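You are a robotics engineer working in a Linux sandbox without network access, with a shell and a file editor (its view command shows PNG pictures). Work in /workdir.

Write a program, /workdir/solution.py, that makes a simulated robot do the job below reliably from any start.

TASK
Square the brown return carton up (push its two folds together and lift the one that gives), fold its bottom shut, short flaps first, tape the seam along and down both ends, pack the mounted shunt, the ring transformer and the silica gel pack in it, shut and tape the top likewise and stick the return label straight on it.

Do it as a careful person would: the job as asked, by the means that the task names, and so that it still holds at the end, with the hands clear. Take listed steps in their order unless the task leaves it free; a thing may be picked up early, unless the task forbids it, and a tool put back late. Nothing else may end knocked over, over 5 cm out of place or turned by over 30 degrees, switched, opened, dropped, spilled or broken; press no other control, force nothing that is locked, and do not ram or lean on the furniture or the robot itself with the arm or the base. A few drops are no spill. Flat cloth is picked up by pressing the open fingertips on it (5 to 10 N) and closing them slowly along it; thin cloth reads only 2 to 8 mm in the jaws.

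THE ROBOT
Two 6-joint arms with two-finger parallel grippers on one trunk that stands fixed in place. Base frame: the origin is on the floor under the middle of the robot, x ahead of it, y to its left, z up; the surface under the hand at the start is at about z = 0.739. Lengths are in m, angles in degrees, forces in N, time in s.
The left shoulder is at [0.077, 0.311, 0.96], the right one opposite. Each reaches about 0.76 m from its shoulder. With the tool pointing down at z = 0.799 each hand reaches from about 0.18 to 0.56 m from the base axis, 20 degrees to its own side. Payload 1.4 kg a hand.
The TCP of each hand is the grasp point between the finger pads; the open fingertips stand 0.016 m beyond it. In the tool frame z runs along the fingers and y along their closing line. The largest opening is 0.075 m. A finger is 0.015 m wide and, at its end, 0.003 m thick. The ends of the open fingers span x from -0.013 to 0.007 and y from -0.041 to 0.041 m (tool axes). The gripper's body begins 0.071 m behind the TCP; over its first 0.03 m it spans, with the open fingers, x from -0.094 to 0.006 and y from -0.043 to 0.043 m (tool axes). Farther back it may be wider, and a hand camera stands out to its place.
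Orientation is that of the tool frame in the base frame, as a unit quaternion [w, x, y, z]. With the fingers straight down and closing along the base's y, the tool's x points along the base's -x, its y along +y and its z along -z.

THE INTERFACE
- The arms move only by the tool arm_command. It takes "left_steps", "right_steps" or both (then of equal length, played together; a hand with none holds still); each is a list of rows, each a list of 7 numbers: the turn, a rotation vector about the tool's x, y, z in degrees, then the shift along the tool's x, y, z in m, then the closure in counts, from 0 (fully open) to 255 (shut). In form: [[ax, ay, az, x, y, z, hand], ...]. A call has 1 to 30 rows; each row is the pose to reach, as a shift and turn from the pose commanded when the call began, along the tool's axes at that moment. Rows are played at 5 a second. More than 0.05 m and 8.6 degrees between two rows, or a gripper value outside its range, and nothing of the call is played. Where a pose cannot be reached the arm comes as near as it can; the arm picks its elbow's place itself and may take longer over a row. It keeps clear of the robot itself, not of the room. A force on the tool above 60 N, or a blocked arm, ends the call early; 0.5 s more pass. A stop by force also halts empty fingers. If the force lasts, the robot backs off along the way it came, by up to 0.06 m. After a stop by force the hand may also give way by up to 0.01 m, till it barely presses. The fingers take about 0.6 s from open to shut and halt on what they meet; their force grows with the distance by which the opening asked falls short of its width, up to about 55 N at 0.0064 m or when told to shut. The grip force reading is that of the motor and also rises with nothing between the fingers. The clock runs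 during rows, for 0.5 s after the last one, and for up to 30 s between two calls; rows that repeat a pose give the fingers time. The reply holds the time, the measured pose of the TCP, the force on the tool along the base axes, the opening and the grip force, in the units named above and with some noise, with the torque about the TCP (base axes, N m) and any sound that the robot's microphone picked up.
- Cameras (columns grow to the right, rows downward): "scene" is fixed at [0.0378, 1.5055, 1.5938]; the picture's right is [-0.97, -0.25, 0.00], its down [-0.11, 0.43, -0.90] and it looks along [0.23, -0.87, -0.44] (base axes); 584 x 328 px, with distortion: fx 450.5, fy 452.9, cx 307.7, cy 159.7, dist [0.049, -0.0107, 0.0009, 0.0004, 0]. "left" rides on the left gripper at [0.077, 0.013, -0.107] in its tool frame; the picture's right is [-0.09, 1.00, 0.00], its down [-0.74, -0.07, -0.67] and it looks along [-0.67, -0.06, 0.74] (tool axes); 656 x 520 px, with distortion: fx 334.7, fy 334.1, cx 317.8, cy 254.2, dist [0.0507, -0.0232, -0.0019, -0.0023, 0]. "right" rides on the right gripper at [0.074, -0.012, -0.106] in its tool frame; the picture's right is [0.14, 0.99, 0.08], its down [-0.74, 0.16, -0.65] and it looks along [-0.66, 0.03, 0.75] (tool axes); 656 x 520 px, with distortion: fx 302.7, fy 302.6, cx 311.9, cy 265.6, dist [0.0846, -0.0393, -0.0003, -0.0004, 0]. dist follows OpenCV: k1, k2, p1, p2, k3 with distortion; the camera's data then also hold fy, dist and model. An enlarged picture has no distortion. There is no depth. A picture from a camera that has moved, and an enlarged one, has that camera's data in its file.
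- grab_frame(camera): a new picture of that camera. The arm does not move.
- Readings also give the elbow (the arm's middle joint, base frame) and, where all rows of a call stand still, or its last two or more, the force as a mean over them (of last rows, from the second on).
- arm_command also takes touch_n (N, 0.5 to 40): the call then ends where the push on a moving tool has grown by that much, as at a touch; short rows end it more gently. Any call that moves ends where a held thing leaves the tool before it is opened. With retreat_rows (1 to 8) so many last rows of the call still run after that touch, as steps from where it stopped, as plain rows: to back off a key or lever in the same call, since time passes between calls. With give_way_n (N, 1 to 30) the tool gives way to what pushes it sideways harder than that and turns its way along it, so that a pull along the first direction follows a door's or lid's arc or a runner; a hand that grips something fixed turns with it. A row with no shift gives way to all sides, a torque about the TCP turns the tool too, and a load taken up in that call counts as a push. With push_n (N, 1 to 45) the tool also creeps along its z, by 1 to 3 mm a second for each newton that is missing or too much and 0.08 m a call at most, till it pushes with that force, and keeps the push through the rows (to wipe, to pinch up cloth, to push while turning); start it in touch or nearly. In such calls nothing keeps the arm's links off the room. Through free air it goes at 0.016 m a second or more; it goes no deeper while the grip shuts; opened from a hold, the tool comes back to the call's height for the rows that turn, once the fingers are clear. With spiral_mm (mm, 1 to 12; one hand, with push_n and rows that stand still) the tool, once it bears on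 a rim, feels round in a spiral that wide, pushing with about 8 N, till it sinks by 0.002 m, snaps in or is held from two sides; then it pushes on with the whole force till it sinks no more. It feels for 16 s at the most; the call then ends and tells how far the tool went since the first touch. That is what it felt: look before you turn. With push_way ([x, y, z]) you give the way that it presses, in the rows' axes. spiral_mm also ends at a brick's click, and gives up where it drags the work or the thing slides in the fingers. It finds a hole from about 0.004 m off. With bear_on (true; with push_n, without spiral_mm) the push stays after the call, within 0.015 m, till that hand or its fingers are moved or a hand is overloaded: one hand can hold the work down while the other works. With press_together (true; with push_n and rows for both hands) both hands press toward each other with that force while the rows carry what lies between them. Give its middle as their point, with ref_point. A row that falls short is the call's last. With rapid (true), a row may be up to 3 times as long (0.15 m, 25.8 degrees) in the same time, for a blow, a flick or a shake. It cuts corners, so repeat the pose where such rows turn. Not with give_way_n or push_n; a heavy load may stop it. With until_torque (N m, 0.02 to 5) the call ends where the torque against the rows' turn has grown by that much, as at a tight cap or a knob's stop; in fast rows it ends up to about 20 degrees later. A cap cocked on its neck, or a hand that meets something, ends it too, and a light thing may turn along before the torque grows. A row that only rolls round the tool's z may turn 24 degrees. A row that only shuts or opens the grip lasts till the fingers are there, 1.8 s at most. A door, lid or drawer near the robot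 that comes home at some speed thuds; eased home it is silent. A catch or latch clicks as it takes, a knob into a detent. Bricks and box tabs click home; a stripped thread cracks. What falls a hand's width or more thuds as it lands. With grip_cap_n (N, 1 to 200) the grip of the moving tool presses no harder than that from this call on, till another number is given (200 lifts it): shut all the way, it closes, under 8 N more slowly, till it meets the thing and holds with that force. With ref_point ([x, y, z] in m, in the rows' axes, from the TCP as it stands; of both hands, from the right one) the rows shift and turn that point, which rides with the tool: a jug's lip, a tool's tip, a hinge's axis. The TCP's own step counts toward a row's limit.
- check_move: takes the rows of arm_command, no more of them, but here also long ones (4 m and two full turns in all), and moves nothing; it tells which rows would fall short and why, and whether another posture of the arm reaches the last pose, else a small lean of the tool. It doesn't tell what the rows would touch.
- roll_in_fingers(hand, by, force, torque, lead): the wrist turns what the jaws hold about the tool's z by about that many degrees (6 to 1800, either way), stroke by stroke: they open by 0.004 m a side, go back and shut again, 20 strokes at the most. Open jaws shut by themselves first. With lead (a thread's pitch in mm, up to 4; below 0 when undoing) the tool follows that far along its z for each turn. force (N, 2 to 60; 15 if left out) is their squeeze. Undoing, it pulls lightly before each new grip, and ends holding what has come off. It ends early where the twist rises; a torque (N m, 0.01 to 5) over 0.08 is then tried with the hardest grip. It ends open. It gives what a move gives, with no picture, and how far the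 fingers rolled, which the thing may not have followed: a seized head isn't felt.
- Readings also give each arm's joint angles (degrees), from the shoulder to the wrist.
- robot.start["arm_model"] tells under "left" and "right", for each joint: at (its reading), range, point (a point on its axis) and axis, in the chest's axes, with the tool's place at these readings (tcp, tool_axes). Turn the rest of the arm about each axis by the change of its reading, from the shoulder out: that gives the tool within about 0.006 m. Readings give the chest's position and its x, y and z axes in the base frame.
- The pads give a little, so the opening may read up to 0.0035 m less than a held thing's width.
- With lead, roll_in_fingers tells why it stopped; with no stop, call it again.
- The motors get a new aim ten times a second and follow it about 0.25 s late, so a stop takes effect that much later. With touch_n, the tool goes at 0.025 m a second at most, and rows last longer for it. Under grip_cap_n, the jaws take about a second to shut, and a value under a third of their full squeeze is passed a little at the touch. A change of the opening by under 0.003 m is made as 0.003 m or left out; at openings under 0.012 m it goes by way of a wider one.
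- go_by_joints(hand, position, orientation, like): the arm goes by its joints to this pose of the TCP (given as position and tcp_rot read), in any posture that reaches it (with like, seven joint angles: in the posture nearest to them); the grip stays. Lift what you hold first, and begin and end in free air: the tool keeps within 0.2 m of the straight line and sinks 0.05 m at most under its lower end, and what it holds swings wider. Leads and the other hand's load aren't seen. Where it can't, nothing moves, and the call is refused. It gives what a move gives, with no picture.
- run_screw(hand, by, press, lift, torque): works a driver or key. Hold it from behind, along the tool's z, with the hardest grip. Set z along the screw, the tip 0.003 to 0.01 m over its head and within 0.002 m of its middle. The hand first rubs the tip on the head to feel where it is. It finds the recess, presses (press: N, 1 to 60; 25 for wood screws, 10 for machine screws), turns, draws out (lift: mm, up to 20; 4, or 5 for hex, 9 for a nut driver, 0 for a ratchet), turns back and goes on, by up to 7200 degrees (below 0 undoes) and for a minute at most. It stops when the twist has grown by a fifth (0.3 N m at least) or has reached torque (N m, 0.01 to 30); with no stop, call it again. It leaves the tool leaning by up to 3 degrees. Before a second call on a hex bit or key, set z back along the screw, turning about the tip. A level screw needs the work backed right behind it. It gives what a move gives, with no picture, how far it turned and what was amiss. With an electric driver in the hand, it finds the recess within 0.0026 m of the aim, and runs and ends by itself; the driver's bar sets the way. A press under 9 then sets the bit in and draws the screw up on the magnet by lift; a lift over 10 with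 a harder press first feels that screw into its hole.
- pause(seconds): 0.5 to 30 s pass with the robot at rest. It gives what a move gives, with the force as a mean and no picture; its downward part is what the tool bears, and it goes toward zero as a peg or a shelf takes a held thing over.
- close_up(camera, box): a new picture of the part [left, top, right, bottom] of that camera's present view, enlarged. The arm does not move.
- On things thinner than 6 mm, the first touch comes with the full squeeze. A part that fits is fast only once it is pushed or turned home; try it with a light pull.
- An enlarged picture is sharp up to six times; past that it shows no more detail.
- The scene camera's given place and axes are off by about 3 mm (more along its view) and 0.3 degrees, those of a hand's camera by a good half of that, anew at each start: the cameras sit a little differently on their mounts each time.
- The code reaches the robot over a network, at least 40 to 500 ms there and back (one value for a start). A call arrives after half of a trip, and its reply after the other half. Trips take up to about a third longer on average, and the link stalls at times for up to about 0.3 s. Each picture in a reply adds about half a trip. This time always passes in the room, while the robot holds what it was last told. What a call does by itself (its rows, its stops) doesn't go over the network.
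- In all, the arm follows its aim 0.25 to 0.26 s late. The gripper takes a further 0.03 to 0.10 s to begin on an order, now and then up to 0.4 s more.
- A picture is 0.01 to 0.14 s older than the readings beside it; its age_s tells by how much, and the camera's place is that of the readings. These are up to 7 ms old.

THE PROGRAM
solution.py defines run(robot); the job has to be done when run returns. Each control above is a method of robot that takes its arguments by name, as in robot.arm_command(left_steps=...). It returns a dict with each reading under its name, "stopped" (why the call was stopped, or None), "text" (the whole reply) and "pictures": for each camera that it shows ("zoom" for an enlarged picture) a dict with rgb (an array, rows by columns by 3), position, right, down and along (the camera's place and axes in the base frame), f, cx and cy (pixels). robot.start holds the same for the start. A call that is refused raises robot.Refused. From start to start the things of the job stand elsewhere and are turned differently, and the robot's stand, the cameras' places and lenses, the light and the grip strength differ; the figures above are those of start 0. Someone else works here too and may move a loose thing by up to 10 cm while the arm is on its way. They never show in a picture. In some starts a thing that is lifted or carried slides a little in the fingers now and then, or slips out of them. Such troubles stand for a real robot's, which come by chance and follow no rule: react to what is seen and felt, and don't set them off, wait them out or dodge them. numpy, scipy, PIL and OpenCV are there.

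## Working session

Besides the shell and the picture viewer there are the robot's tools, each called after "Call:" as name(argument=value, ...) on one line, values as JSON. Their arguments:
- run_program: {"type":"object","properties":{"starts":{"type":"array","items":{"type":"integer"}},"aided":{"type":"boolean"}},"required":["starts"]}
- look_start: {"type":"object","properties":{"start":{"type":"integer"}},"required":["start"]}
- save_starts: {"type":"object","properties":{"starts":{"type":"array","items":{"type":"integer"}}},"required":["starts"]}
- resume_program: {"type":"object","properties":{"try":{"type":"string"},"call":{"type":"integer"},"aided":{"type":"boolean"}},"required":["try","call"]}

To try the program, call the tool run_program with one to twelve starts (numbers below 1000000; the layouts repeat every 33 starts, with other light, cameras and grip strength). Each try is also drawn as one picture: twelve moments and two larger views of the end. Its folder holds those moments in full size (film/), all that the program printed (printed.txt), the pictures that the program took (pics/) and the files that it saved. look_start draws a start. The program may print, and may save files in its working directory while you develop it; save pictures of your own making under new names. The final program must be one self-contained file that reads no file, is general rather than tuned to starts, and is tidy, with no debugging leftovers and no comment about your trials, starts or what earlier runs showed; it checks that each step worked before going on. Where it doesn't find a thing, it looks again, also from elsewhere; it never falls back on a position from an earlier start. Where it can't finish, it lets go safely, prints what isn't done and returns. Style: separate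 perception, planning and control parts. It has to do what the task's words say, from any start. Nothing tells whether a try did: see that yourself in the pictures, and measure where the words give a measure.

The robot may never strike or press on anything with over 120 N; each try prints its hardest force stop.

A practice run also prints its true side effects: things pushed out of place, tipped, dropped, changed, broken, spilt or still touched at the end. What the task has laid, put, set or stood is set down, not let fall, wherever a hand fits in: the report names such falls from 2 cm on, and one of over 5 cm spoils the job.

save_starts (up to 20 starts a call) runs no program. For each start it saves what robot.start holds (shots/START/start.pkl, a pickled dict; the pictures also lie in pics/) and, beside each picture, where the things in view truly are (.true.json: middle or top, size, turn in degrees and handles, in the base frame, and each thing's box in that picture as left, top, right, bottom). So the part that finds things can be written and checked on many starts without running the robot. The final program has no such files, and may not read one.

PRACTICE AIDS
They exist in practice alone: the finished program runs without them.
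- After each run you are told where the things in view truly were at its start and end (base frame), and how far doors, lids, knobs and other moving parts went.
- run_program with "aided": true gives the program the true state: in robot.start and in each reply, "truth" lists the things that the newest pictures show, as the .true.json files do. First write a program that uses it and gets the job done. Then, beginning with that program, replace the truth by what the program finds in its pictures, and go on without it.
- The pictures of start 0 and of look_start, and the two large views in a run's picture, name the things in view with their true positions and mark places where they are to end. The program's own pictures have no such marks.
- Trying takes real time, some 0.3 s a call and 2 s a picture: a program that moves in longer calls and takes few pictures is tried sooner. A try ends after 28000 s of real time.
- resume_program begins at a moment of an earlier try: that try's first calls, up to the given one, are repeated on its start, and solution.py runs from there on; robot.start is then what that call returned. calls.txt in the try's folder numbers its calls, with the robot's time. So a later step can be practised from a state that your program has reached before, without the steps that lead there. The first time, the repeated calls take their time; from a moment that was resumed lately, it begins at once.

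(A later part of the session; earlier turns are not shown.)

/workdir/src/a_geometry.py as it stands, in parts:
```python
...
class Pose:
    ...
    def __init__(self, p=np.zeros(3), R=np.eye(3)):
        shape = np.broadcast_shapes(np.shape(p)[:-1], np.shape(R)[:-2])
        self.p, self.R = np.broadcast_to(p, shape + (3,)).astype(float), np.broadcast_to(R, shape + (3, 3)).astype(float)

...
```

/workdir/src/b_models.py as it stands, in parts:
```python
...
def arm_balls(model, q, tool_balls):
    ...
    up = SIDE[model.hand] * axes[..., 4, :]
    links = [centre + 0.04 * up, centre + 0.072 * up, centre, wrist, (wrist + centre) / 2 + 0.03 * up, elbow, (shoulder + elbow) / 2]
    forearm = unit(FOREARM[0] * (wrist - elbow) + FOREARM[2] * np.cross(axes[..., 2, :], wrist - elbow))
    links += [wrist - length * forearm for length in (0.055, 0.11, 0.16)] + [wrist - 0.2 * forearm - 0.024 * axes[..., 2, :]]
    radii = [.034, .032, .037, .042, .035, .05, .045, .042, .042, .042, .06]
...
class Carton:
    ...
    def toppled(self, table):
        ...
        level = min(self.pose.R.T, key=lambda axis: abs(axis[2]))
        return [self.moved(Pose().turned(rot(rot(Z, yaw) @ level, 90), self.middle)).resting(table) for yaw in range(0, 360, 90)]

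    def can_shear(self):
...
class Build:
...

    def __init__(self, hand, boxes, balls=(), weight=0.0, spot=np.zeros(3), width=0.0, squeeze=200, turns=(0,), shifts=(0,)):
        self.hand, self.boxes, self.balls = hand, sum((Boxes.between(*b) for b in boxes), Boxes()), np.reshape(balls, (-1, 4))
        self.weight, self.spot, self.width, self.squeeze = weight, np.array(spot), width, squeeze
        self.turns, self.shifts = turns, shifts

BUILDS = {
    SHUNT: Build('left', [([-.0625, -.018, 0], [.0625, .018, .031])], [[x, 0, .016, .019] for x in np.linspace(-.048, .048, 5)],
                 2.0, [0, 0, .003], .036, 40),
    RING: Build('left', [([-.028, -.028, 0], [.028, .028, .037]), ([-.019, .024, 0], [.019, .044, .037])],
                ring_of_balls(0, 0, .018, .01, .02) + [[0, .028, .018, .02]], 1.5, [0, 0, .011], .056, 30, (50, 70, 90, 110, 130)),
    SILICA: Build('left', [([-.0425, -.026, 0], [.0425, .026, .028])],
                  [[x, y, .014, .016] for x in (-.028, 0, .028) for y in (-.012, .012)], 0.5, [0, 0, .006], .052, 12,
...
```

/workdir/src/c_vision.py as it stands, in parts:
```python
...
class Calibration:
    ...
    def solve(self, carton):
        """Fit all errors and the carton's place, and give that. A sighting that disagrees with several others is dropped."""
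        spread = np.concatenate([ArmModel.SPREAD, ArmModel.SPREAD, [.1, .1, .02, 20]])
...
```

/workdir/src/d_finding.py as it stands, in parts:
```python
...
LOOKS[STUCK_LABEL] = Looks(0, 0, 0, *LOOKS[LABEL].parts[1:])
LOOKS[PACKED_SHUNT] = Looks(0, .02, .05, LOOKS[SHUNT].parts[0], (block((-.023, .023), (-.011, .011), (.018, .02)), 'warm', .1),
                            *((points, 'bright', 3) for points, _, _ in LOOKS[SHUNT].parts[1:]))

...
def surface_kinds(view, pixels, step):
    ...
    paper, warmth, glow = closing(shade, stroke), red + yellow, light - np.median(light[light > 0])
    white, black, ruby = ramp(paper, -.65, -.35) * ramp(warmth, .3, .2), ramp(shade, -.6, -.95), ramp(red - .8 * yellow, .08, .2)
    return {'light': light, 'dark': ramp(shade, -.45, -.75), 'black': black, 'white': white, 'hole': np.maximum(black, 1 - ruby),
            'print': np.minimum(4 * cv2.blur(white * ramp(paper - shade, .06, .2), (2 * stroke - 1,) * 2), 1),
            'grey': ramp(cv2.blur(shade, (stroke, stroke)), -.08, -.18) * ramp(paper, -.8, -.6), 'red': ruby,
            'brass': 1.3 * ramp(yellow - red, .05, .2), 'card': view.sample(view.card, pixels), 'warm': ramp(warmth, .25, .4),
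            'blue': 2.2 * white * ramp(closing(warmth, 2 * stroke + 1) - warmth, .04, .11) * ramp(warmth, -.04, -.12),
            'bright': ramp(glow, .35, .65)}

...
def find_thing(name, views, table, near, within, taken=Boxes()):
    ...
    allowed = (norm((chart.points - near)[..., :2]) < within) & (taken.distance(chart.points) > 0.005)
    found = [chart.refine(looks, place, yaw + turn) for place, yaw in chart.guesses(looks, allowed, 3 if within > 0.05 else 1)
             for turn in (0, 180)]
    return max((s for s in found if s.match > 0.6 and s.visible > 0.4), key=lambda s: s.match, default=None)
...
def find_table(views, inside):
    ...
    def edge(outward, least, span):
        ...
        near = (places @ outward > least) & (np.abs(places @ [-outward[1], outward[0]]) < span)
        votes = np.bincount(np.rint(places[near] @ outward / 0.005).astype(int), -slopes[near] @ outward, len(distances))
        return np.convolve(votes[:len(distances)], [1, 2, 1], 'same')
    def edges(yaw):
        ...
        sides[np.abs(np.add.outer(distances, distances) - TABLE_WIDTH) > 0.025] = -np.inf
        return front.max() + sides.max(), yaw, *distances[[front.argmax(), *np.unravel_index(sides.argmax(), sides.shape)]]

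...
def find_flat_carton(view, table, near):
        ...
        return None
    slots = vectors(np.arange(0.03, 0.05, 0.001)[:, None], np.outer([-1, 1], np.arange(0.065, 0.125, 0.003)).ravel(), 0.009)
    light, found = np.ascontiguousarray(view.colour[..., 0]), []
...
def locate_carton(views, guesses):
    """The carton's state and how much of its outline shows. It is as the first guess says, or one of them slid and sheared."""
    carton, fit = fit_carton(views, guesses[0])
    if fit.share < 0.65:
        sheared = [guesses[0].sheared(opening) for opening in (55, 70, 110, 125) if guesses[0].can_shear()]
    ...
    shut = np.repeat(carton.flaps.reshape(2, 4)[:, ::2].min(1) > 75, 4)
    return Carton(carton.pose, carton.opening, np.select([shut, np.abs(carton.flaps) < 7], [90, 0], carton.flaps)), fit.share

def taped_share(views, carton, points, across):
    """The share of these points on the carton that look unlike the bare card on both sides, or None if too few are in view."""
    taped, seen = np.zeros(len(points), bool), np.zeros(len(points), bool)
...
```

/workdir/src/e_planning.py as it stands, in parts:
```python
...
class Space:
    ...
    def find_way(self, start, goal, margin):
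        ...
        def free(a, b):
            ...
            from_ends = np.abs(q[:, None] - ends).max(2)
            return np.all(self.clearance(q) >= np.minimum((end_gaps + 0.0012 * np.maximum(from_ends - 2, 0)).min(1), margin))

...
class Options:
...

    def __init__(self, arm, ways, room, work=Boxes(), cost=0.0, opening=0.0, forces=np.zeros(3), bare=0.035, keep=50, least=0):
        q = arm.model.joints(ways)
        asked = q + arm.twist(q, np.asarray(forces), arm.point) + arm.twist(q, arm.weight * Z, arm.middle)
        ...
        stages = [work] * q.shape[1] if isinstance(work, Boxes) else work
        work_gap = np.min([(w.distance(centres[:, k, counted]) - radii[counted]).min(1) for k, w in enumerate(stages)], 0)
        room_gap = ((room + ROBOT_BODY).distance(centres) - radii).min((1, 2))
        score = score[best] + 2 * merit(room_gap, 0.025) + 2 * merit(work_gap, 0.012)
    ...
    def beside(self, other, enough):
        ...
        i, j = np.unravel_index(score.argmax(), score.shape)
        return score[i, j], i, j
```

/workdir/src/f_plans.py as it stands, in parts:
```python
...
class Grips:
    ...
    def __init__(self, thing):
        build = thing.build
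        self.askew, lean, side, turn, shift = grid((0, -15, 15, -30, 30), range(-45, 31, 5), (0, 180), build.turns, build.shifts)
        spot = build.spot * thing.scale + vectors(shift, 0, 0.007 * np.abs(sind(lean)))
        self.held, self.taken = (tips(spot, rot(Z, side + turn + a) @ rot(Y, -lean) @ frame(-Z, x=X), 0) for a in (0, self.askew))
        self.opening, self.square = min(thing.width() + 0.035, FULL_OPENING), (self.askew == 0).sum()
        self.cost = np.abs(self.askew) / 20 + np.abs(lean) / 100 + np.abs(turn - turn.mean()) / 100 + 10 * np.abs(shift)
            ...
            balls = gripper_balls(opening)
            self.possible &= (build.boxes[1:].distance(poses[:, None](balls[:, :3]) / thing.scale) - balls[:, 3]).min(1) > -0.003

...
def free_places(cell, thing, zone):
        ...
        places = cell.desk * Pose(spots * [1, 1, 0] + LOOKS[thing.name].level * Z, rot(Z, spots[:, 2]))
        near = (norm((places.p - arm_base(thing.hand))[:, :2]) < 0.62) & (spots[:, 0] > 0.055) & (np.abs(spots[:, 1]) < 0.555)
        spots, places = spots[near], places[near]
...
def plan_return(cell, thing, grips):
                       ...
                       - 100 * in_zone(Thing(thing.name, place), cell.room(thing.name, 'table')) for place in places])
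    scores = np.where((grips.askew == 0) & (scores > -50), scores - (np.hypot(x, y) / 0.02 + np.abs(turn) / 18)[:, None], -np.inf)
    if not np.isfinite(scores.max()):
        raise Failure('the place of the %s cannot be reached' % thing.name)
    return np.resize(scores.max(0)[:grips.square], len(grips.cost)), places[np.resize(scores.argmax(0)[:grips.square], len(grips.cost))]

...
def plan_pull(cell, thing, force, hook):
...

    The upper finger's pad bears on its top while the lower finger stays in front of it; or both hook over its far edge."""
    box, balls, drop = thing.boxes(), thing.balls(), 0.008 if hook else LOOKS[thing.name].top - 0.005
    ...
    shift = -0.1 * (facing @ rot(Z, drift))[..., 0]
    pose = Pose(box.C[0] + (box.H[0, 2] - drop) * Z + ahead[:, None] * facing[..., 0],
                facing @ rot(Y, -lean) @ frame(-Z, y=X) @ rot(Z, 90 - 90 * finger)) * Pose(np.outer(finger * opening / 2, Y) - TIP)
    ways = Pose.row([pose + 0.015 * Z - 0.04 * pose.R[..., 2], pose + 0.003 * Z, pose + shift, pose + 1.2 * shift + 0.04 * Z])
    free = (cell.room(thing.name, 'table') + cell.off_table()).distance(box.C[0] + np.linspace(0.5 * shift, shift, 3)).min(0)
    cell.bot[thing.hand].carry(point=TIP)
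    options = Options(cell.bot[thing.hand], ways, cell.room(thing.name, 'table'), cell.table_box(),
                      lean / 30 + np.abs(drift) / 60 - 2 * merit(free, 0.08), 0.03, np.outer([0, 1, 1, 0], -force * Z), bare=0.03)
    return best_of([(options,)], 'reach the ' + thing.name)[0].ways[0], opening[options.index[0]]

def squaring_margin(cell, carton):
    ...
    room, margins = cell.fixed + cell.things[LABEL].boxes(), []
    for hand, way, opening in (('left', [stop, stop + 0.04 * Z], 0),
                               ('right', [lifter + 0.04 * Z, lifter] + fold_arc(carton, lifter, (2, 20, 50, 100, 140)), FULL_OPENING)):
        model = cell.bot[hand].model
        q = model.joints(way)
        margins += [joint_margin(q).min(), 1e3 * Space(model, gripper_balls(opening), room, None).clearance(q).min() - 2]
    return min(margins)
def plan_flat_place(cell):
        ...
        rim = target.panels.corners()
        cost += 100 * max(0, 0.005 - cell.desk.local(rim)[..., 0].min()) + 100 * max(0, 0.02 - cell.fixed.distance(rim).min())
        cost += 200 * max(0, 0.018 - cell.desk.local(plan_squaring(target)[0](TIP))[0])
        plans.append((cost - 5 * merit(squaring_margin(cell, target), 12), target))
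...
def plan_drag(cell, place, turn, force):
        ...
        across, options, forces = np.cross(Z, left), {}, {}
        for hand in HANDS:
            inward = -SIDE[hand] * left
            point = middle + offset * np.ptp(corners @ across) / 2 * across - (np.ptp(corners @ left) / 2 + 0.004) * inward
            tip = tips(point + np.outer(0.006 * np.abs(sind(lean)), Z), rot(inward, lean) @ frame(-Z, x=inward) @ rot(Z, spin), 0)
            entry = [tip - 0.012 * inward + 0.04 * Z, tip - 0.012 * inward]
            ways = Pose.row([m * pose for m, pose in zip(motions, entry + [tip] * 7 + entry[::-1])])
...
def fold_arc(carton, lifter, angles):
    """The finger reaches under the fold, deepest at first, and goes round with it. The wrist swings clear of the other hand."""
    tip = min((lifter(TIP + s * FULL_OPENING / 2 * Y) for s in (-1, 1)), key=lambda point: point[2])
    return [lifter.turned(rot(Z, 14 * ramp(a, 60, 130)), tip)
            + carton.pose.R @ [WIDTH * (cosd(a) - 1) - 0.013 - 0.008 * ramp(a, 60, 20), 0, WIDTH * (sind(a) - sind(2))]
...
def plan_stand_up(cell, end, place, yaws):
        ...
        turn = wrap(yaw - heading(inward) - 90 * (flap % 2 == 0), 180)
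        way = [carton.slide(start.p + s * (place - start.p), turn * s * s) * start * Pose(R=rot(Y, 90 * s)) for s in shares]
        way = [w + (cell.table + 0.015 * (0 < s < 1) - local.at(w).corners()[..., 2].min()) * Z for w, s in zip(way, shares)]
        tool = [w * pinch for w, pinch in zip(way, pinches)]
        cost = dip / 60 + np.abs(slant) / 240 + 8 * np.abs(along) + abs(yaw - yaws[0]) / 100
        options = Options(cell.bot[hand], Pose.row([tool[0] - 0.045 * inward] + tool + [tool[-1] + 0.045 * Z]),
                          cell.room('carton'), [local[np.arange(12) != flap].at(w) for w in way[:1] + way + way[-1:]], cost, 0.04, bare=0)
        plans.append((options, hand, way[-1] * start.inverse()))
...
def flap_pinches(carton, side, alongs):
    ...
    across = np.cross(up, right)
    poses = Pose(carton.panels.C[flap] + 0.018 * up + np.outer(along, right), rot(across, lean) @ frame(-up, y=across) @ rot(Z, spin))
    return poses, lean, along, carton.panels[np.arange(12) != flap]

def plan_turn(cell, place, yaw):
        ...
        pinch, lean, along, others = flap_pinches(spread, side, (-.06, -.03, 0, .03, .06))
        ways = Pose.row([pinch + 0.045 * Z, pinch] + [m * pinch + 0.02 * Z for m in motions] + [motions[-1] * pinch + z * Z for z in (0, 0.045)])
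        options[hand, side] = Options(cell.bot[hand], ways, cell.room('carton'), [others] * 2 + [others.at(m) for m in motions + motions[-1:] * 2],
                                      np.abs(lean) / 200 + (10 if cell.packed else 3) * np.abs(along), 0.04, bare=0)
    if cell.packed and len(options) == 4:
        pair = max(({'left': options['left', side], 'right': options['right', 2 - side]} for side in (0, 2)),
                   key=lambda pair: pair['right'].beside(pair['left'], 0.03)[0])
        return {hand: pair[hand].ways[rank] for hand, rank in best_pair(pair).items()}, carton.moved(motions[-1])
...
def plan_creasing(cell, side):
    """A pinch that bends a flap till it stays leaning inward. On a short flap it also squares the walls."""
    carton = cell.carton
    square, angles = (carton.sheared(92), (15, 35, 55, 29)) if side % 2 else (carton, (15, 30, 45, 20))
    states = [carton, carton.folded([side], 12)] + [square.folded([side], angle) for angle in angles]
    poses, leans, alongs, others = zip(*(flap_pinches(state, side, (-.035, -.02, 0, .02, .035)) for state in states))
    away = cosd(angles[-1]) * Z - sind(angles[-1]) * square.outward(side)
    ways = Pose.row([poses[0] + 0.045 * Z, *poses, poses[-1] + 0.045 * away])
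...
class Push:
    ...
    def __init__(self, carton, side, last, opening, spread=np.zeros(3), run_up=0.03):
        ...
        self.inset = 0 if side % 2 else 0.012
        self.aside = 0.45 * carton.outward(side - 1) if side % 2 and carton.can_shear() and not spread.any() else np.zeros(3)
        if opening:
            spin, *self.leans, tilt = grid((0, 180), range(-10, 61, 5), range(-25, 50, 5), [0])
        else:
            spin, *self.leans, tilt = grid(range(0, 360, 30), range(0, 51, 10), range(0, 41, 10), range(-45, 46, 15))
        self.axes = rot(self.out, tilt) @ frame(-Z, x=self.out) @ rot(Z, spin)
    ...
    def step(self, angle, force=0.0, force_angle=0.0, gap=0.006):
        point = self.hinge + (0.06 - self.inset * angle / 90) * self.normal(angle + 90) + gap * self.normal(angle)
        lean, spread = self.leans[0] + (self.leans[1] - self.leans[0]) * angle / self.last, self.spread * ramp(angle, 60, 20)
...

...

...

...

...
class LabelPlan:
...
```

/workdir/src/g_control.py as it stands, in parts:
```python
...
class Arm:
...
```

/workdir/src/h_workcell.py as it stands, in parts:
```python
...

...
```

```bash
cd /workdir && pkill -f dev/all.sh; pkill xargs; pkill -f dev/dry.py; sleep 1; cat dev/dry.py | head -70; dev/b.sh; export OMP_NUM_THREADS=1 OPENBLAS_NUM_THREADS=1; (python3 dev/dry.py 21 & python3 dev/dry.py 8; wait; python3 dev/dry.py 2 & python3 dev/dry.py 15; wait); mkdir -p /tmp/base; for n in 21 8 2 15; do cp /tmp/dry/$n/log.txt /tmp/base/$n.txt; done
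```

```text
# kinematic dry run of solution.py (reach and python errors only): dry.py start [start...]
import sys,re,os,pickle,glob,json,shutil,numpy as np
os.environ['OMP_NUM_THREADS']='1'
src=open(os.environ.get('SOL','/workdir/solution.py')).read()
for n in map(int,sys.argv[1:]):
    G={'__name__':'sol'}; exec(compile(src,'solution.py','exec'),G); globals().update({k:v for k,v in G.items() if k[0]!='_' and k not in('n','G','src')})
    d='/tmp/dry/%d'%n; shutil.rmtree(d,ignore_errors=True); os.makedirs(d); os.chdir(d); T=json.load(open('/workdir/dev/layouts.json'))[str(n)]
    class R:
        class Refused(Exception): pass
        def __init__(s):
            s.s0=pickle.load(open('/workdir/shots/%d/start.pkl'%n,'rb')); s.t=0
            s.p={h:read_pose(s.s0,h) for h in HANDS}; s.w={h:.075 for h in s.p}; s.start=s.reply(); s.start['pictures']=s.s0['pictures']
        def reply(s,stopped=None):
            o={'stopped':stopped,'time':s.t,'text':'','pictures':{},'heard':'rip'}
            for h,p in s.p.items():
                q=Rotation.from_matrix(p.R).as_quat(); o.update({h+'_position':p.p,h+'_tcp_rot':q[[3,0,1,2]],h+'_force':[0,0,0],h+'_moment':[0,0,0],h+'_grip_width':max(s.w[h],.002),h+'_grip_force':0})
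            return o
        def arm_command(s,**k):
            for h in s.p:
                if h+'_steps' in k:
                    rows=k[h+'_steps']; i=len(rows)//4 if 'touch_n' in k else len(rows)-1; r=rows[i]; s.p[h]=s.p[h]*Pose(r[3:6],turn_matrix(r[:3])); s.w[h]=.075*(1-r[6]/255)
            s.t+=len(rows)*.2+.8; return s.reply('stopped in row %d as was asked'%(i+1) if 'touch_n' in k else None)
        def pause(s,seconds): return s.reply()
        def go_by_joints(s,**k): return s.reply()
    rng=np.random.default_rng(n)
    def survey(c):
        c.table=T['table']; P=lambda k,z:Pose([*T[k][:2],c.table+z],rot(Z,T[k][2]))
        c.carton=Carton(P('carton',.002)); c.rest(*HANDS); desk=P('desk',0); c.lay_out(desk,.6,desk*Pose([.46,0,0],LEAFLET_TILT))
        for k in BUILDS: c.things[k]=Thing(k,P(k,LOOKS[k].level))
    def see_carton(c,*a,**k):
        c.carton=c.carton.moved(c.carton.slide(c.carton.middle+rng.normal(0,.004,3),rng.normal(0,1.5))); c.doubts=[]; return [c.carton_view(h) for h in HANDS]
    play=Control._play
    def _play(b,plans,*a,**k):
        r=play(b,plans,*a,**k)
        for h in plans: b[h].q=b[h].aim
        return r
    def read(a,reply):
        a.reading=read_pose(reply,a.hand)
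        if not hasattr(a,'q'): p=read_pose(reply,a.hand); a.q=inverse(a.hand,p.p,p.R)
        a.opening,a.felt=reply[a.hand+'_grip_width'],np.zeros(3)
    class V: pass
    Control._play=_play; Arm.read=read; Control.look=lambda *a:V()
    Workcell.survey=survey; Workcell.see_carton=see_carton; Workcell.glance=lambda c,t:True; Workcell.check_carton=lambda c,h:None
    Workcell.see=lambda c,t:c.watch(t.hand,t.pose.p,.32)
    Workcell.find_inside=lambda c,t:c.watch(t.hand,carton_floor(c).p,.38) and True
    def find_label(c):
        top=seam_of(c.carton); [c.watch(h,top.p,.3) for h in HANDS]; c.nl=getattr(c,'nl',0)+1; return top*Pose(.031*Y,rot(Z,90)) if c.nl>1 else None
    G['find_label']=find_label
    G['check_hold']=lambda *a:None; G['is_taped']=lambda *a:True; G['STEPS']=(('find',survey),)+STEPS[1:]
    exec(open('/workdir/dev/drymore.py').read())
    print('--',n,end=' '); r=R(); G['run'](r); print('robot t %.0f'%r.t,flush=True)
-- 21 DONE
real 32 cpu 31
robot t 1500
-- 8 DONE
real 34 cpu 34
robot t 1582
-- 15 DONE
real 33 cpu 33
robot t 1488
-- 2 DONE
real 34 cpu 33
robot t 1496
```

```bash
cd /workdir && cat > /tmp/tidy.py <<'E'
exec(open('dev/ed.py').read())
sub('a',"        self.p, self.R = np.broadcast_to(p, shape + (3,)).astype(float), np.broadcast_to(R, shape + (3, 3)).astype(float)",
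"        self.p = np.broadcast_to(p, shape + (3,)).astype(float)\n        self.R = np.broadcast_to(R, shape + (3, 3)).astype(float)")
sub('b',"(wrist + centre) / 2 + 0.03 * up, elbow, (shoulder","(wrist + centre) / 2 + 0.03 * up,\n             elbow, (shoulder")
sub('b',"0.16)] + [wrist - 0.2 * forearm","0.16)]\n    links += [wrist - 0.2 * forearm")
sub('b',".resting(table) for yaw in range(0, 360, 90)]",".resting(table)\n                for yaw in range(0, 360, 90)]")
sub('b',"squeeze=200, turns=(0,), shifts=(0,)):","squeeze=200,\n                 turns=(0,), shifts=(0,)):")
sub('b',"        self.hand, self.boxes, self.balls = hand, sum((Boxes.between(*b) for b in boxes), Boxes()), np.reshape(balls, (-1, 4))",
"        self.boxes, self.balls = sum((Boxes.between(*b) for b in boxes), Boxes()), np.reshape(balls, (-1, 4))")
sub('b',"self.turns, self.shifts = turns, shifts","self.hand, self.turns, self.shifts = hand, turns, shifts")
sub('b',""".031])], [[x, 0, .016, .019] for x in np.linspace(-.048, .048, 5)],
                 2.0,""",""".031])],
                 [[x, 0, .016, .019] for x in np.linspace(-.048, .048, 5)], 2.0,""")
sub('b',".056, 30, (50, 70, 90, 110, 130)),",".056, 30,\n                turns=(50, 70, 90, 110, 130)),")
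sub('c',"Fit all errors and the carton's place, and give that. A sighting that disagrees with several others is dropped.",
"Fit all errors and the carton's place, and give that. A sighting at odds with several others is dropped.")
sub('d',"""LOOKS[SHUNT].parts[0], (block((-.023, .023), (-.011, .011), (.018, .02)), 'warm', .1),""",
"""LOOKS[SHUNT].parts[0],
                            (block((-.023, .023), (-.011, .011), (.018, .02)), 'warm', .1),""")
sub('d',"""    white, black, ruby = ramp(paper, -.65, -.35) * ramp(warmth, .3, .2), ramp(shade, -.6, -.95), ramp(red - .8 * yellow, .08, .2)
    return {'light': light, 'dark': ramp(shade, -.45, -.75), 'black': black, 'white': white, 'hole': np.maximum(black, 1 - ruby),
""","""    white, black = ramp(paper, -.65, -.35) * ramp(warmth, .3, .2), ramp(shade, -.6, -.95)
    ruby = ramp(red - .8 * yellow, .08, .2)
    return {'light': light, 'dark': ramp(shade, -.45, -.75), 'black': black, 'white': white,
""")
sub('d',"""pixels), 'warm': ramp(warmth, .25, .4),""","pixels),")
sub('d',"""            'bright': ramp(glow, .35, .65)}""","""            'warm': ramp(warmth, .25, .4), 'hole': np.maximum(black, 1 - ruby), 'bright': ramp(glow, .35, .65)}""")
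sub('d',"""    found = [chart.refine(looks, place, yaw + turn) for place, yaw in chart.guesses(looks, allowed, 3 if within > 0.05 else 1)
             for turn in (0, 180)]""","""    guesses = chart.guesses(looks, allowed, 3 if within > 0.05 else 1)
    found = [chart.refine(looks, place, yaw + turn) for place, yaw in guesses for turn in (0, 180)]""")
sub('d',"        votes = np.bincount(np.rint(places[near] @ outward / 0.005).astype(int), -slopes[near] @ outward, len(distances))",
"        bins = np.rint(places[near] @ outward / 0.005).astype(int)\n        votes = np.bincount(bins, -slopes[near] @ outward, len(distances))")
sub('d',"        return front.max() + sides.max(), yaw, *distances[[front.argmax(), *np.unravel_index(sides.argmax(), sides.shape)]]",
"        best = [front.argmax(), *np.unravel_index(sides.argmax(), sides.shape)]\n        return front.max() + sides.max(), yaw, *distances[best]")
sub('d',"    slots = vectors(np.arange(0.03, 0.05, 0.001)[:, None], np.outer([-1, 1], np.arange(0.065, 0.125, 0.003)).ravel(), 0.009)",
"    along = np.outer([-1, 1], np.arange(0.065, 0.125, 0.003)).ravel()\n    slots = vectors(np.arange(0.03, 0.05, 0.001)[:, None], along, 0.009)")
sub('d',"outline shows. It is as the first guess","outline shows.\n\n    It is as the first guess")
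sub('d',"    return Carton(carton.pose, carton.opening, np.select([shut, np.abs(carton.flaps) < 7], [90, 0], carton.flaps)), fit.share",
"    flaps = np.select([shut, np.abs(carton.flaps) < 7], [90, 0], carton.flaps)\n    return Carton(carton.pose, carton.opening, flaps), fit.share")
sub('d',"The share of these points on the carton that look unlike the bare card on both sides, or None if too few are in view.",
"The share of these points that look unlike the bare card on both sides, or None if too few are in view.")
sub('e',"            return np.all(self.clearance(q) >= np.minimum((end_gaps + 0.0012 * np.maximum(from_ends - 2, 0)).min(1), margin))",
"            needed = np.minimum((end_gaps + 0.0012 * np.maximum(from_ends - 2, 0)).min(1), margin)\n            return np.all(self.clearance(q) >= needed)")
sub('e',"forces=np.zeros(3), bare=0.035, keep=50, least=0):","forces=np.zeros(3),\n                 bare=0.035, keep=50, least=0):")
sub('e',"radii[counted]).min(1) for k, w in enumerate(stages)], 0)","radii[counted]).min(1)\n                           for k, w in enumerate(stages)], 0)")
sub('e',"        return score[i, j], i, j\n\n\n\n","        return score[i, j], i, j\n\n\n")
# f
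sub('f',"grid((0, -15, 15, -30, 30), range(-45, 31, 5), (0, 180), build.turns, build.shifts)","grid(\n            (0, -15, 15, -30, 30), range(-45, 31, 5), (0, 180), build.turns, build.shifts)")
sub('f',"frame(-Z, x=X), 0) for a in (0, self.askew))","frame(-Z, x=X), 0)\n                                 for a in (0, self.askew))")
sub('f',"            self.possible &= (build.boxes[1:].distance(poses[:, None](balls[:, :3]) / thing.scale) - balls[:, 3]).min(1) > -0.003",
"            gaps = build.boxes[1:].distance(poses[:, None](balls[:, :3]) / thing.scale) - balls[:, 3]\n            self.possible &= gaps.min(1) > -0.003")
sub('f',"        near = (norm((places.p - arm_base(thing.hand))[:, :2]) < 0.62) & (spots[:, 0] > 0.055) & (np.abs(spots[:, 1]) < 0.555)",
"        near = norm((places.p - arm_base(thing.hand))[:, :2]) < 0.62\n        near &= (spots[:, 0] > 0.055) & (np.abs(spots[:, 1]) < 0.555)")
sub('f',"    scores = np.where((grips.askew == 0) & (scores > -50), scores - (np.hypot(x, y) / 0.02 + np.abs(turn) / 18)[:, None], -np.inf)",
"    cost = np.hypot(x, y) / 0.02 + np.abs(turn) / 18\n    scores = np.where((grips.askew == 0) & (scores > -50), scores - cost[:, None], -np.inf)")
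sub('f',"    return np.resize(scores.max(0)[:grips.square], len(grips.cost)), places[np.resize(scores.argmax(0)[:grips.square], len(grips.cost))]",
"    k = np.arange(len(grips.cost)) % grips.square\n    return scores.max(0)[k], places[scores.argmax(0)[k]]")
sub('f',"The upper finger's pad bears on its top while the lower finger stays in front of it; or both hook over its far edge.",
"The upper pad bears on its top while the lower finger stays in front of it; or both hook over its far edge.")
sub('f',"""    pose = Pose(box.C[0] + (box.H[0, 2] - drop) * Z + ahead[:, None] * facing[..., 0],
                facing @ rot(Y, -lean) @ frame(-Z, y=X) @ rot(Z, 90 - 90 * finger)) * Pose(np.outer(finger * opening / 2, Y) - TIP)
    ways = Pose.row([pose + 0.015 * Z - 0.04 * pose.R[..., 2], pose + 0.003 * Z, pose + shift, pose + 1.2 * shift + 0.04 * Z])
    free = (cell.room(thing.name, 'table') + cell.off_table()).distance(box.C[0] + np.linspace(0.5 * shift, shift, 3)).min(0)
    cell.bot[thing.hand].carry(point=TIP)
    options = Options(cell.bot[thing.hand], ways, cell.room(thing.name, 'table'), cell.table_box(),
                      lean / 30 + np.abs(drift) / 60 - 2 * merit(free, 0.08), 0.03, np.outer([0, 1, 1, 0], -force * Z), bare=0.03)
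""","""    point = box.C[0] + (box.H[0, 2] - drop) * Z + ahead[:, None] * facing[..., 0]
    axes = facing @ rot(Y, -lean) @ frame(-Z, y=X) @ rot(Z, 90 - 90 * finger)
    pose = Pose(point, axes) * Pose(np.outer(finger * opening / 2, Y) - TIP)
    ways = Pose.row([pose + 0.015 * Z - 0.04 * pose.R[..., 2], pose + 0.003 * Z,
                     pose + shift, pose + 1.2 * shift + 0.04 * Z])
    room = cell.room(thing.name, 'table')
    free = (room + cell.off_table()).distance(box.C[0] + np.linspace(0.5 * shift, shift, 3)).min(0)
    cost = lean / 30 + np.abs(drift) / 60 - 2 * merit(free, 0.08)
    cell.bot[thing.hand].carry(point=TIP)
    options = Options(cell.bot[thing.hand], ways, room, cell.table_box(), cost, 0.03,
                      np.outer([0, 1, 1, 0], -force * Z), bare=0.03)
""")
sub('f',"""    for hand, way, opening in (('left', [stop, stop + 0.04 * Z], 0),
                               ('right', [lifter + 0.04 * Z, lifter] + fold_arc(carton, lifter, (2, 20, 50, 100, 140)), FULL_OPENING)):
""","""    lifting = [lifter + 0.04 * Z, lifter] + fold_arc(carton, lifter, (2, 20, 50, 100, 140))
    for hand, way, opening in (('left', [stop, stop + 0.04 * Z], 0), ('right', lifting, FULL_OPENING)):
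""")
sub('f',"        margins += [joint_margin(q).min(), 1e3 * Space(model, gripper_balls(opening), room, None).clearance(q).min() - 2]",
"        space = Space(model, gripper_balls(opening), room, None)\n        margins += [joint_margin(q).min(), 1e3 * space.clearance(q).min() - 2]")
sub('f',"[..., 0].min()) + 100 * max(0, 0.02 - cell.fixed","[..., 0].min())\n        cost += 100 * max(0, 0.02 - cell.fixed")
sub('f',"""        for hand in HANDS:
            inward = -SIDE[hand] * left
            point = middle + offset * np.ptp(corners @ across) / 2 * across - (np.ptp(corners @ left) / 2 + 0.004) * inward
            tip = tips(point + np.outer(0.006 * np.abs(sind(lean)), Z), rot(inward, lean) @ frame(-Z, x=inward) @ rot(Z, spin), 0)
""","""        between = middle + offset * np.ptp(corners @ across) / 2 * across
        for hand in HANDS:
            inward = -SIDE[hand] * left
            point = between - (np.ptp(corners @ left) / 2 + 0.004) * inward + np.outer(0.006 * np.abs(sind(lean)), Z)
            tip = tips(point, rot(inward, lean) @ frame(-Z, x=inward) @ rot(Z, spin), 0)
""")
sub('f',"and goes round with it. The wrist swings","and goes round with it.\n\n    The wrist swings")
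sub('f',"""        way = [carton.slide(start.p + s * (place - start.p), turn * s * s) * start * Pose(R=rot(Y, 90 * s)) for s in shares]
        way = [w + (cell.table + 0.015 * (0 < s < 1) - local.at(w).corners()[..., 2].min()) * Z for w, s in zip(way, shares)]
""","""        way = [carton.slide(start.p + s * (place - start.p), turn * s * s) * start * Pose(R=rot(Y, 90 * s))
               for s in shares]
        way = [w + (cell.table + 0.015 * (0 < s < 1) - local.at(w).corners()[..., 2].min()) * Z
               for w, s in zip(way, shares)]
        others = [local[np.arange(12) != flap].at(w) for w in way[:1] + way + way[-1:]]
""")
sub('f',"cell.room('carton'), [local[np.arange(12) != flap].at(w) for w in way[:1] + way + way[-1:]], cost","cell.room('carton'), others, cost")
sub('f',"np.outer(along, right), rot(across, lean)","np.outer(along, right),\n                 rot(across, lean)")
sub('f',"""        ways = Pose.row([pinch + 0.045 * Z, pinch] + [m * pinch + 0.02 * Z for m in motions] + [motions[-1] * pinch + z * Z for z in (0, 0.045)])
        options[hand, side] = Options(cell.bot[hand], ways, cell.room('carton'), [others] * 2 + [others.at(m) for m in motions + motions[-1:] * 2],
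                                      np.abs(lean) / 200 + (10 if cell.packed else 3) * np.abs(along), 0.04, bare=0)
""","""        ways = Pose.row([pinch + 0.045 * Z, pinch] + [m * pinch + 0.02 * Z for m in motions]
                        + [motions[-1] * pinch + z * Z for z in (0, 0.045)])
        work = [others] * 2 + [others.at(m) for m in motions + motions[-1:] * 2]
        cost = np.abs(lean) / 200 + (10 if cell.packed else 3) * np.abs(along)
        options[hand, side] = Options(cell.bot[hand], ways, cell.room('carton'), work, cost, 0.04, bare=0)
""")
sub('f',"        self.aside = 0.45 * carton.outward(side - 1) if side % 2 and carton.can_shear() and not spread.any() else np.zeros(3)",
"        may_catch = side % 2 and carton.can_shear() and not spread.any()\n        self.aside = 0.45 * carton.outward(side - 1) if may_catch else np.zeros(3)")
sub('f',"""        lean, spread = self.leans[0] + (self.leans[1] - self.leans[0]) * angle / self.last, self.spread * ramp(angle, 60, 20)
        return Step(tips(point + spread / 3, rot(np.cross(Z, self.out), lean) @ self.axes), closure(self.opening + norm(spread)),
                    max(force - 4, 0)""","""        lean = self.leans[0] + (self.leans[1] - self.leans[0]) * angle / self.last
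        spread = self.spread * ramp(angle, 60, 20)
        return Step(tips(point + spread / 3, rot(np.cross(Z, self.out), lean) @ self.axes),
                    closure(self.opening + norm(spread)), max(force - 4, 0)""")
sub('f',"""        return Options(cell.bot[hand], Pose.row([s.pose for s in steps]), cell.room('carton'),
                       [self.carton.folded([self.side], a).panels for a in angles], np.abs(np.subtract(*self.leans)) / 200,
""","""        work, cost = [self.carton.folded([self.side], a).panels for a in angles], np.abs(np.subtract(*self.leans)) / 200
        return Options(cell.bot[hand], Pose.row([s.pose for s in steps]), cell.room('carton'), work, cost,
""")
sub('f',"""    push = Push(carton.squared(near), side, 160, 0.045,
                0.03 * carton.outward(near) * (carton.upper_flaps()[4 - side] < 70), 0.03 + 0.11 * abs(cosd(carton.opening)))
""","""    spread = 0.03 * carton.outward(near) * (carton.upper_flaps()[4 - side] < 70)
    push = Push(carton.squared(near), side, 160, 0.045, spread, 0.03 + 0.11 * abs(cosd(carton.opening)))
""")
sub('f',"[-s.force * [1, 1, 0] for s in push.stages()[1]]","push.counterforces()",0)
sub('f',"    def options(self, cell, hand):\n        angles","    def counterforces(self):\n        return [-step.force * [1, 1, 0] for step in self.stages()[1]]\n\n    def options(self, cell, hand):\n        angles")
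sub('f',"    spin, lean, tilt = grid((0, 180), range(10, 71, 5), [0]) if opening else grid(range(0, 360, 30), range(10, 61, 10), range(-45, 46, 15))",
"    if opening:\n        spin, lean, tilt = grid((0, 180), range(10, 71, 5), [0])\n    else:\n        spin, lean, tilt = grid(range(0, 360, 30), range(10, 61, 10), range(-45, 46, 15))")
sub('f',"Where the left fingertip holds the carton: on the laid tape, clear of the gun, and not on its slippery narrow edge.",
"Where the left fingertip holds the carton: on the laid tape, clear of the gun, and not with its narrow edge.")
sub('f',"(.136, .018, FAR_TILT), (.126, -.016, FAR_TILT), (.126","(.136, .018, FAR_TILT),\n              (.126, -.016, FAR_TILT), (.126")
sub('f',"grid((-.07, -.055, -.04), (-.008","grid(\n        (-.07, -.055, -.04), (-.008")
sub('f',"""    options = {'right': Options(cell.bot['right'], gun[None], cell.room('carton'), opening=0.022, forces=pushes),
               'left': Options(cell.bot['left'], Pose.row([tip + 0.04 * Z] + [tip] * 4), cell.room('carton'), cell.carton.panels,
                               -30 * y - dip / 60 + 2 * ramp(np.abs(tip.R[:, 2, 1]), 0.5, 0.2),
                               forces=np.outer([0, 1, 1, 1, 1], -force * Z) - pushes * [1, 1, 0], bare=0.02, keep=1200)}
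""","""    cost = -30 * y - dip / 60 + 2 * ramp(np.abs(tip.R[:, 2, 1]), 0.5, 0.2)
    forces = np.outer([0, 1, 1, 1, 1], -force * Z) - pushes * [1, 1, 0]
    options = {'right': Options(cell.bot['right'], gun[None], cell.room('carton'), opening=0.022, forces=pushes),
               'left': Options(cell.bot['left'], Pose.row([tip + 0.04 * Z] + [tip] * 4), cell.room('carton'),
                               cell.carton.panels, cost, forces=forces, bare=0.02, keep=1200)}
""")
sub('f',"""        ways = Pose.row([w * Pose([-.09, s * (.091 + gap), .034], rot(Y, roll + lag * ramp(share, .17, .67) - 90 * share)
                                  @ rot(X, -s * tilt) @ frame(-Z, y=s * Y) @ rot(Z, 90 - 90 * finger)) * Pose(-pads)
                         for w, gap, share in zip(way, gaps, shares)])
""","""        axes = rot(X, -s * tilt) @ frame(-Z, y=s * Y) @ rot(Z, 90 - 90 * finger)
        ways = Pose.row([w * Pose([-.09, s * (.091 + gap), .034], turn @ axes) * Pose(-pads)
                         for w, gap, turn in zip(way, gaps, turns)])
""")
sub('f',"    pads, options = TIP + np.outer","    turns = [rot(Y, roll + lag * ramp(share, .17, .67) - 90 * share) for share in shares]\n    pads, options = TIP + np.outer")
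sub('f',"""grid(np.linspace(-.025, .025, 11), np.linspace(0, -.024, 7) * np.sign(slot[1]), (0, .009),
                                        range(5""","""grid(np.linspace(-.025, .025, 11), np.linspace(0, -.024, 7) * np.sign(slot[1]),
                                        (0, .009), range(5""")
sub('f',"""    rise = floor.p[2] + hover[options.index, None] - places[:, :, None](thing.build.boxes.corners().reshape(-1, 3) * thing.scale)[..., 2].min(2)
    beside, inside = ((boxes.distance(places[:, :, None](balls[:, :3])) - balls[:, 3]).min(2) for boxes in (cell.contents(), cell.carton.panels[:4]))
""","""    corners = places[:, :, None](thing.build.boxes.corners().reshape(-1, 3) * thing.scale)
    rise = floor.p[2] + hover[options.index, None] - corners[..., 2].min(2)
    beside, inside = ((boxes.distance(places[:, :, None](balls[:, :3])) - balls[:, 3]).min(2)
                      for boxes in (cell.contents(), cell.carton.panels[:4]))
""")
sub('f',"        self.pinch = label.pose * self.tool(first, 0.011 * sind(first) ** 2, np.minimum(0.014 * sind(first), 0.01), skew)",
"        depth, height = 0.011 * sind(first) ** 2, np.minimum(0.014 * sind(first), 0.01)\n        self.pinch = label.pose * self.tool(first, depth, height, skew)")
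sub('f',"""label.boxes(), cost, self.OPENING, keep=len(first))
        lay = Options(arm, Pose.row(self.laying() + [self.parting(*stage) for stage in self.PARTING]), cell.room('carton'),
                      cell.carton.panels,""","""label.boxes(), cost, self.OPENING,
                       keep=len(first))
        lay = Options(arm, Pose.row(self.laying() + [self.parting(*stage) for stage in self.PARTING]),
                      cell.room('carton'), cell.carton.panels,""")
sub('f',"        dabs = [place * tips([0, y, 0.003], rot(Z, way) @ rot(Y, lean) @ rot(Z, spin) @ DOWN) for y in np.linspace(0.048, -0.048, 7)]",
"        axes = rot(Z, way) @ rot(Y, lean) @ rot(Z, spin) @ DOWN\n        dabs = [place * tips([0, y, 0.003], axes) for y in np.linspace(0.048, -0.048, 7)]")
# g
sub('g',"Balls round the arm where it is, and where it has been told to be: the robot keeps the other arm off these.",
"Balls round the arm where it is and where it was told to be: the robot keeps the other arm off these.")
sub('g',"        (centres, radii), (told, told_radii) = self.balls(), arm_balls(","        centres, radii = self.balls()\n        told, told_radii = arm_balls(")
sub('g',"""min(6, 300 * pace), norm(np.subtract(g, f)) / 2, 1)
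""","""min(6, 300 * pace),
                               norm(np.subtract(g, f)) / 2, 1)
""")
sub('g',"position=[float(c) for c in arm.told.p], orientation","position=arm.told.p.tolist(), orientation")
# h
sub('h',"        return (Boxes.between([-1, -2, -1], [0, 2, 1]) + Boxes.between([-1, self.half_width, -1], [1, 2, 1])).at(self.desk)",
"        before, beside = Boxes.between([-1, -2, -1], [0, 2, 1]), Boxes.between([-1, self.half_width, -1], [1, 2, 1])\n        return (before + beside).at(self.desk)")
sub('h',"        q = model.joints(Pose(target + lines, toward @ frame(-X, x=Y) @ rot(Z, spin) @ rot(X, -tilt)) * model.mount.inverse())",
"        cameras = Pose(target + lines, toward @ frame(-X, x=Y) @ rot(Z, spin) @ rot(X, -tilt))\n        q = model.joints(cameras * model.mount.inverse())")
sub('h',"            good = good[self.carton.panels.distance(target + np.linspace(0.2 * lines[good], lines[good], 12)).min(0) > 0.04]",
"            on_the_way = target + np.linspace(0.2 * lines[good], lines[good], 12)\n            good = good[self.carton.panels.distance(on_the_way).min(0) > 0.04]")
sub('h',"in many postures. Gives those pictures.","in many postures, and give those.")
sub('h',"            for q in varied_postures(self.outlooks(hand, self.carton.middle, (0.3, 0.4), 35, (12, 18))[0], self.bot[hand].q, count, 4):",
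"            postures = self.outlooks(hand, self.carton.middle, (0.3, 0.4), 35, (12, 18))[0]\n            for q in varied_postures(postures, self.bot[hand].q, count, 4):")
sub('h',"It may have slid, or be in one of the states in `doubts`.","It may have slid, or be as one of `doubts`.")
sub('h',"            self.carton, *self.doubts = [carton] * int(share > 0.45) + [g.moved(g.slide(carton.middle, 0.0)) for g in guesses]",
"            guesses = [guess.moved(guess.slide(carton.middle, 0.0)) for guess in guesses]\n            self.carton, *self.doubts = [carton] * int(share > 0.45) + guesses")
# j
sub('j',"        ready = norm(carton.middle - target.middle) < 0.025 and carton.pose.angle_to(target.pose) < 10 and squaring_margin(cell, carton) > 5",
"        near = norm(carton.middle - target.middle) < 0.025 and carton.pose.angle_to(target.pose) < 10\n        ready = near and squaring_margin(cell, carton) > 5")
sub('j',"The left fingertip feels for the table, then gets on to the ledge by which the lower flap stands out, and bears on it.",
"The left fingertip feels for the table, then bears on the ledge by which the lower flap stands out.")
sub('j',"(range(5, 21, 3), .004, 0), (range(23","(range(5, 21, 3), .004, 0),\n                               (range(23")
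sub('j',"            bot.go('right', *fold_arc(carton, lifter, np.maximum(np.linspace(angles[0], 2, 8), lifted)), entry, pace=0.008)",
"            back = np.maximum(np.linspace(angles[0], 2, 8), lifted)\n            bot.go('right', *fold_arc(carton, lifter, back), entry, pace=0.008)")
sub('j',"+ 0.03 * Z], 'right': [bot['right']","+ 0.03 * Z],\n              'right': [bot['right']")
sub('j',"and let go. That should leave the carton as `after`.","and let go. The carton is then to be as `after`.")
sub('j',"([2], 1, .008), ([3, 4, 5, 6], 1, .012), ([7]","([2], 1, .008), ([3, 4, 5, 6], 1, .012),\n                                ([7]")
sub('j',"""        carton = cell.carton
        for arm in cell.bot.arms.values():
            arm.carry()
""","""        carton = cell.carton
        off = norm((carton.middle - place)[:2] * [1, 0.6 if yaw == ACROSS else 1])
        for arm in cell.bot.arms.values():
            arm.carry()
""")
sub('j',"            lead_by_flaps(cell, *plan_stand_up(cell, end, place, (yaw, yaw - 10, yaw + 15, yaw + 30, yaw + 45, yaw + 60)), CARTON_WEIGHT)",
"            lead_by_flaps(cell, *plan_stand_up(cell, end, place, yaw + np.array([0, -10, 15, 30, 45, 60])), weight)")
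sub('j',"elif norm((carton.middle - place)[:2] * [1, 0.6 if yaw == ACROSS else 1]) > 0.027 or","elif off > 0.027 or")
sub('j',"plan_turn(cell, place, yaw), CARTON_WEIGHT + sum(BUILDS[name].weight for name in cell.packed))","plan_turn(cell, place, yaw), weight)")
sub('j',"    place = cell.spot + SHIFTS[yaw]\n","    place, weight = cell.spot + SHIFTS[yaw], CARTON_WEIGHT + sum(BUILDS[name].weight for name in cell.packed)\n")
sub('j',"Fold a flap with as much force as it turns out to need, crease it and let it come back. The other hand holds against.",
"Fold a flap with as much force as it needs, crease it and let it come back. The other hand holds against.")
sub('j',"        bot.move({hand: steps, holder.hand: [Step(held_goal, force=-step.force * [1, 1, 0]) for step in steps]}, pace=0.008)",
"        against = [Step(held_goal, force=-step.force * [1, 1, 0]) for step in steps]\n        bot.move({hand: steps, holder.hand: against}, pace=0.008)")
sub('j',"[s, 0, 0.6]) for hand, s in SIDE.items()]","[s, 0, 0.6])\n                  for hand, s in SIDE.items()]")
sub('k',"        cell.bot.go(hand, dab + 0.012 * Z, dab, Step(dab, force=-force * Z), Step(dab, force=0 * Z), dab + 0.012 * Z, pace=0.008)",
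"        above = dab + 0.012 * Z\n        cell.bot.go(hand, above, dab, Step(dab, force=-force * Z), Step(dab, force=0 * Z), above, pace=0.008)")
E
python3 /tmp/tidy.py && awk 'length>120 {print FILENAME":"FNR": "$0}' src/*.py; python3 dev/unused.py; dev/b.sh; export OMP_NUM_THREADS=1 OPENBLAS_NUM_THREADS=1; (python3 dev/dry.py 21 & python3 dev/dry.py 8; wait; python3 dev/dry.py 2 & python3 dev/dry.py 15; wait); for n in 21 8 2 15; do diff /tmp/dry/$n/log.txt /tmp/base/$n.txt | wc -l; done;  diff /tmp/dry/8/log.txt /tmp/base/8.txt | head
```

```text
src/f_plans.py:369:                     closure(self.opening + norm(spread)), max(force - 4, 0) * self.aside - force * self.normal(force_angle))
unused ['run']
3010 lines; >120: 1 >130: 0 max 124
[]
['geometry', 'models of the arms and of the carton', 'perception: pictures and edge fitting', 'perception: finding things on the table', "perception: the carton's state", 'planning: clearance and ways', 'planning: the moves of the job', 'control: soft arms in true coordinates', 'control: getting about and looking round', 'control: handling loose things', 'control: working on the carton', 'the job']
-- 21 DONE
real 32 cpu 31
robot t 1500
-- 8 DONE
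real 35 cpu 35
robot t 1582
-- 15 DONE
real 31 cpu 30
robot t 1488
-- 2 DONE
real 31 cpu 31
robot t 1496
0
0
0
0
```

```bash
cd /workdir && python3 - <<'E'
exec(open('dev/ed.py').read())
sub('f',"""        return Step(tips(point + spread / 3, rot(np.cross(Z, self.out), lean) @ self.axes),
                    closure(self.opening + norm(spread)), max(""","""        pose = tips(point + spread / 3, rot(np.cross(Z, self.out), lean) @ self.axes)
        return Step(pose, closure(self.opening + norm(spread)),
                    max(""")
E
dev/b.sh; cat runs/078_start186/ckpts.txt | tail -3;  cat runs/078_start176/ckpts.txt | tail -3; cat dev/e1.py; cp -r src bak/src079; (dev/all.sh > /tmp/all_out.txt 2>&1 &); sleep 3
```

```text
12 718 1703.0 51.78938948109509 -20.920933105446025 133.11483556992243 23.81408174026936 100.03871229389712 9.993537576837976 5.987922655677781 40.463892253128186 48.48680512879827 79.53990400155072 57.62207197482879 -110.33744192133524
13 904 2319.6 -16.934541801760787 -2.8280728662349 94.54528609048191 84.26210648757167 90.20992318825272 -17.05661664742467 -12.567451390929149 8.137542220268905 90.18932003733634 76.1205737577683 100.31850248064248 -100.05645265789201
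14 920 2355.1 -16.934541801760787 -2.8280728662349 94.54528609048191 84.26210648757167 90.20992318825272 -17.05661664742467 -17.213685229660182 -3.26973474061933 95.09126206929982 84.01314504028075 90.26154397397552 -17.452608610595664
12 771 1783.6 46.5176374966823 -26.309522641998605 140.8990371136256 17.0155134365001 98.79945999190251 19.493047088025975 -7.115185640668478 52.883513873345294 52.98834067567151 78.96898687332707 37.4478643569187 107.51336914682635
13 820 1916.7 -1.3650232643929057 34.539359947513915 63.8512312566814 81.38051081713024 44.26028904861045 8.69255254536938 11.813408979365597 0.7750359996447308 89.46109182312969 66.26490493774442 67.56461778947714 0.024472341816810655
14 838 1959.8 -17.04275605442894 -3.4178489311226743 95.06804071521879 83.93321169562779 90.32460999197411 -17.05527342943069 -16.39760463822916 -2.8198709296127933 95.03286987214435 83.94332299619671 90.06411909490161 -16.399756154932817



LIMIT=4200; STOP_AFTER=int(os.environ.get('STOP',99))
SNAP={'down_the_wall'}
def extra(cell):
    def held(tag):
        def f(r,n,*a,**k):
            for t in cell.things.values():
                if t.grip is not None and not DRY:
                    v=cell.bot.look(t.hand); P=true_thing(cell,t.name,v.n); E=cell.bot[t.hand].pose*t.grip.inverse()
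                    log('HELD',tag,t.name,P and (E.local(P.p)*1e3).round())
        return f
    spy_on(globals(),'hold_shut',lambda *a:cell.bot.look('left')); spy_on(Taping,'cut',held('cut'))
```

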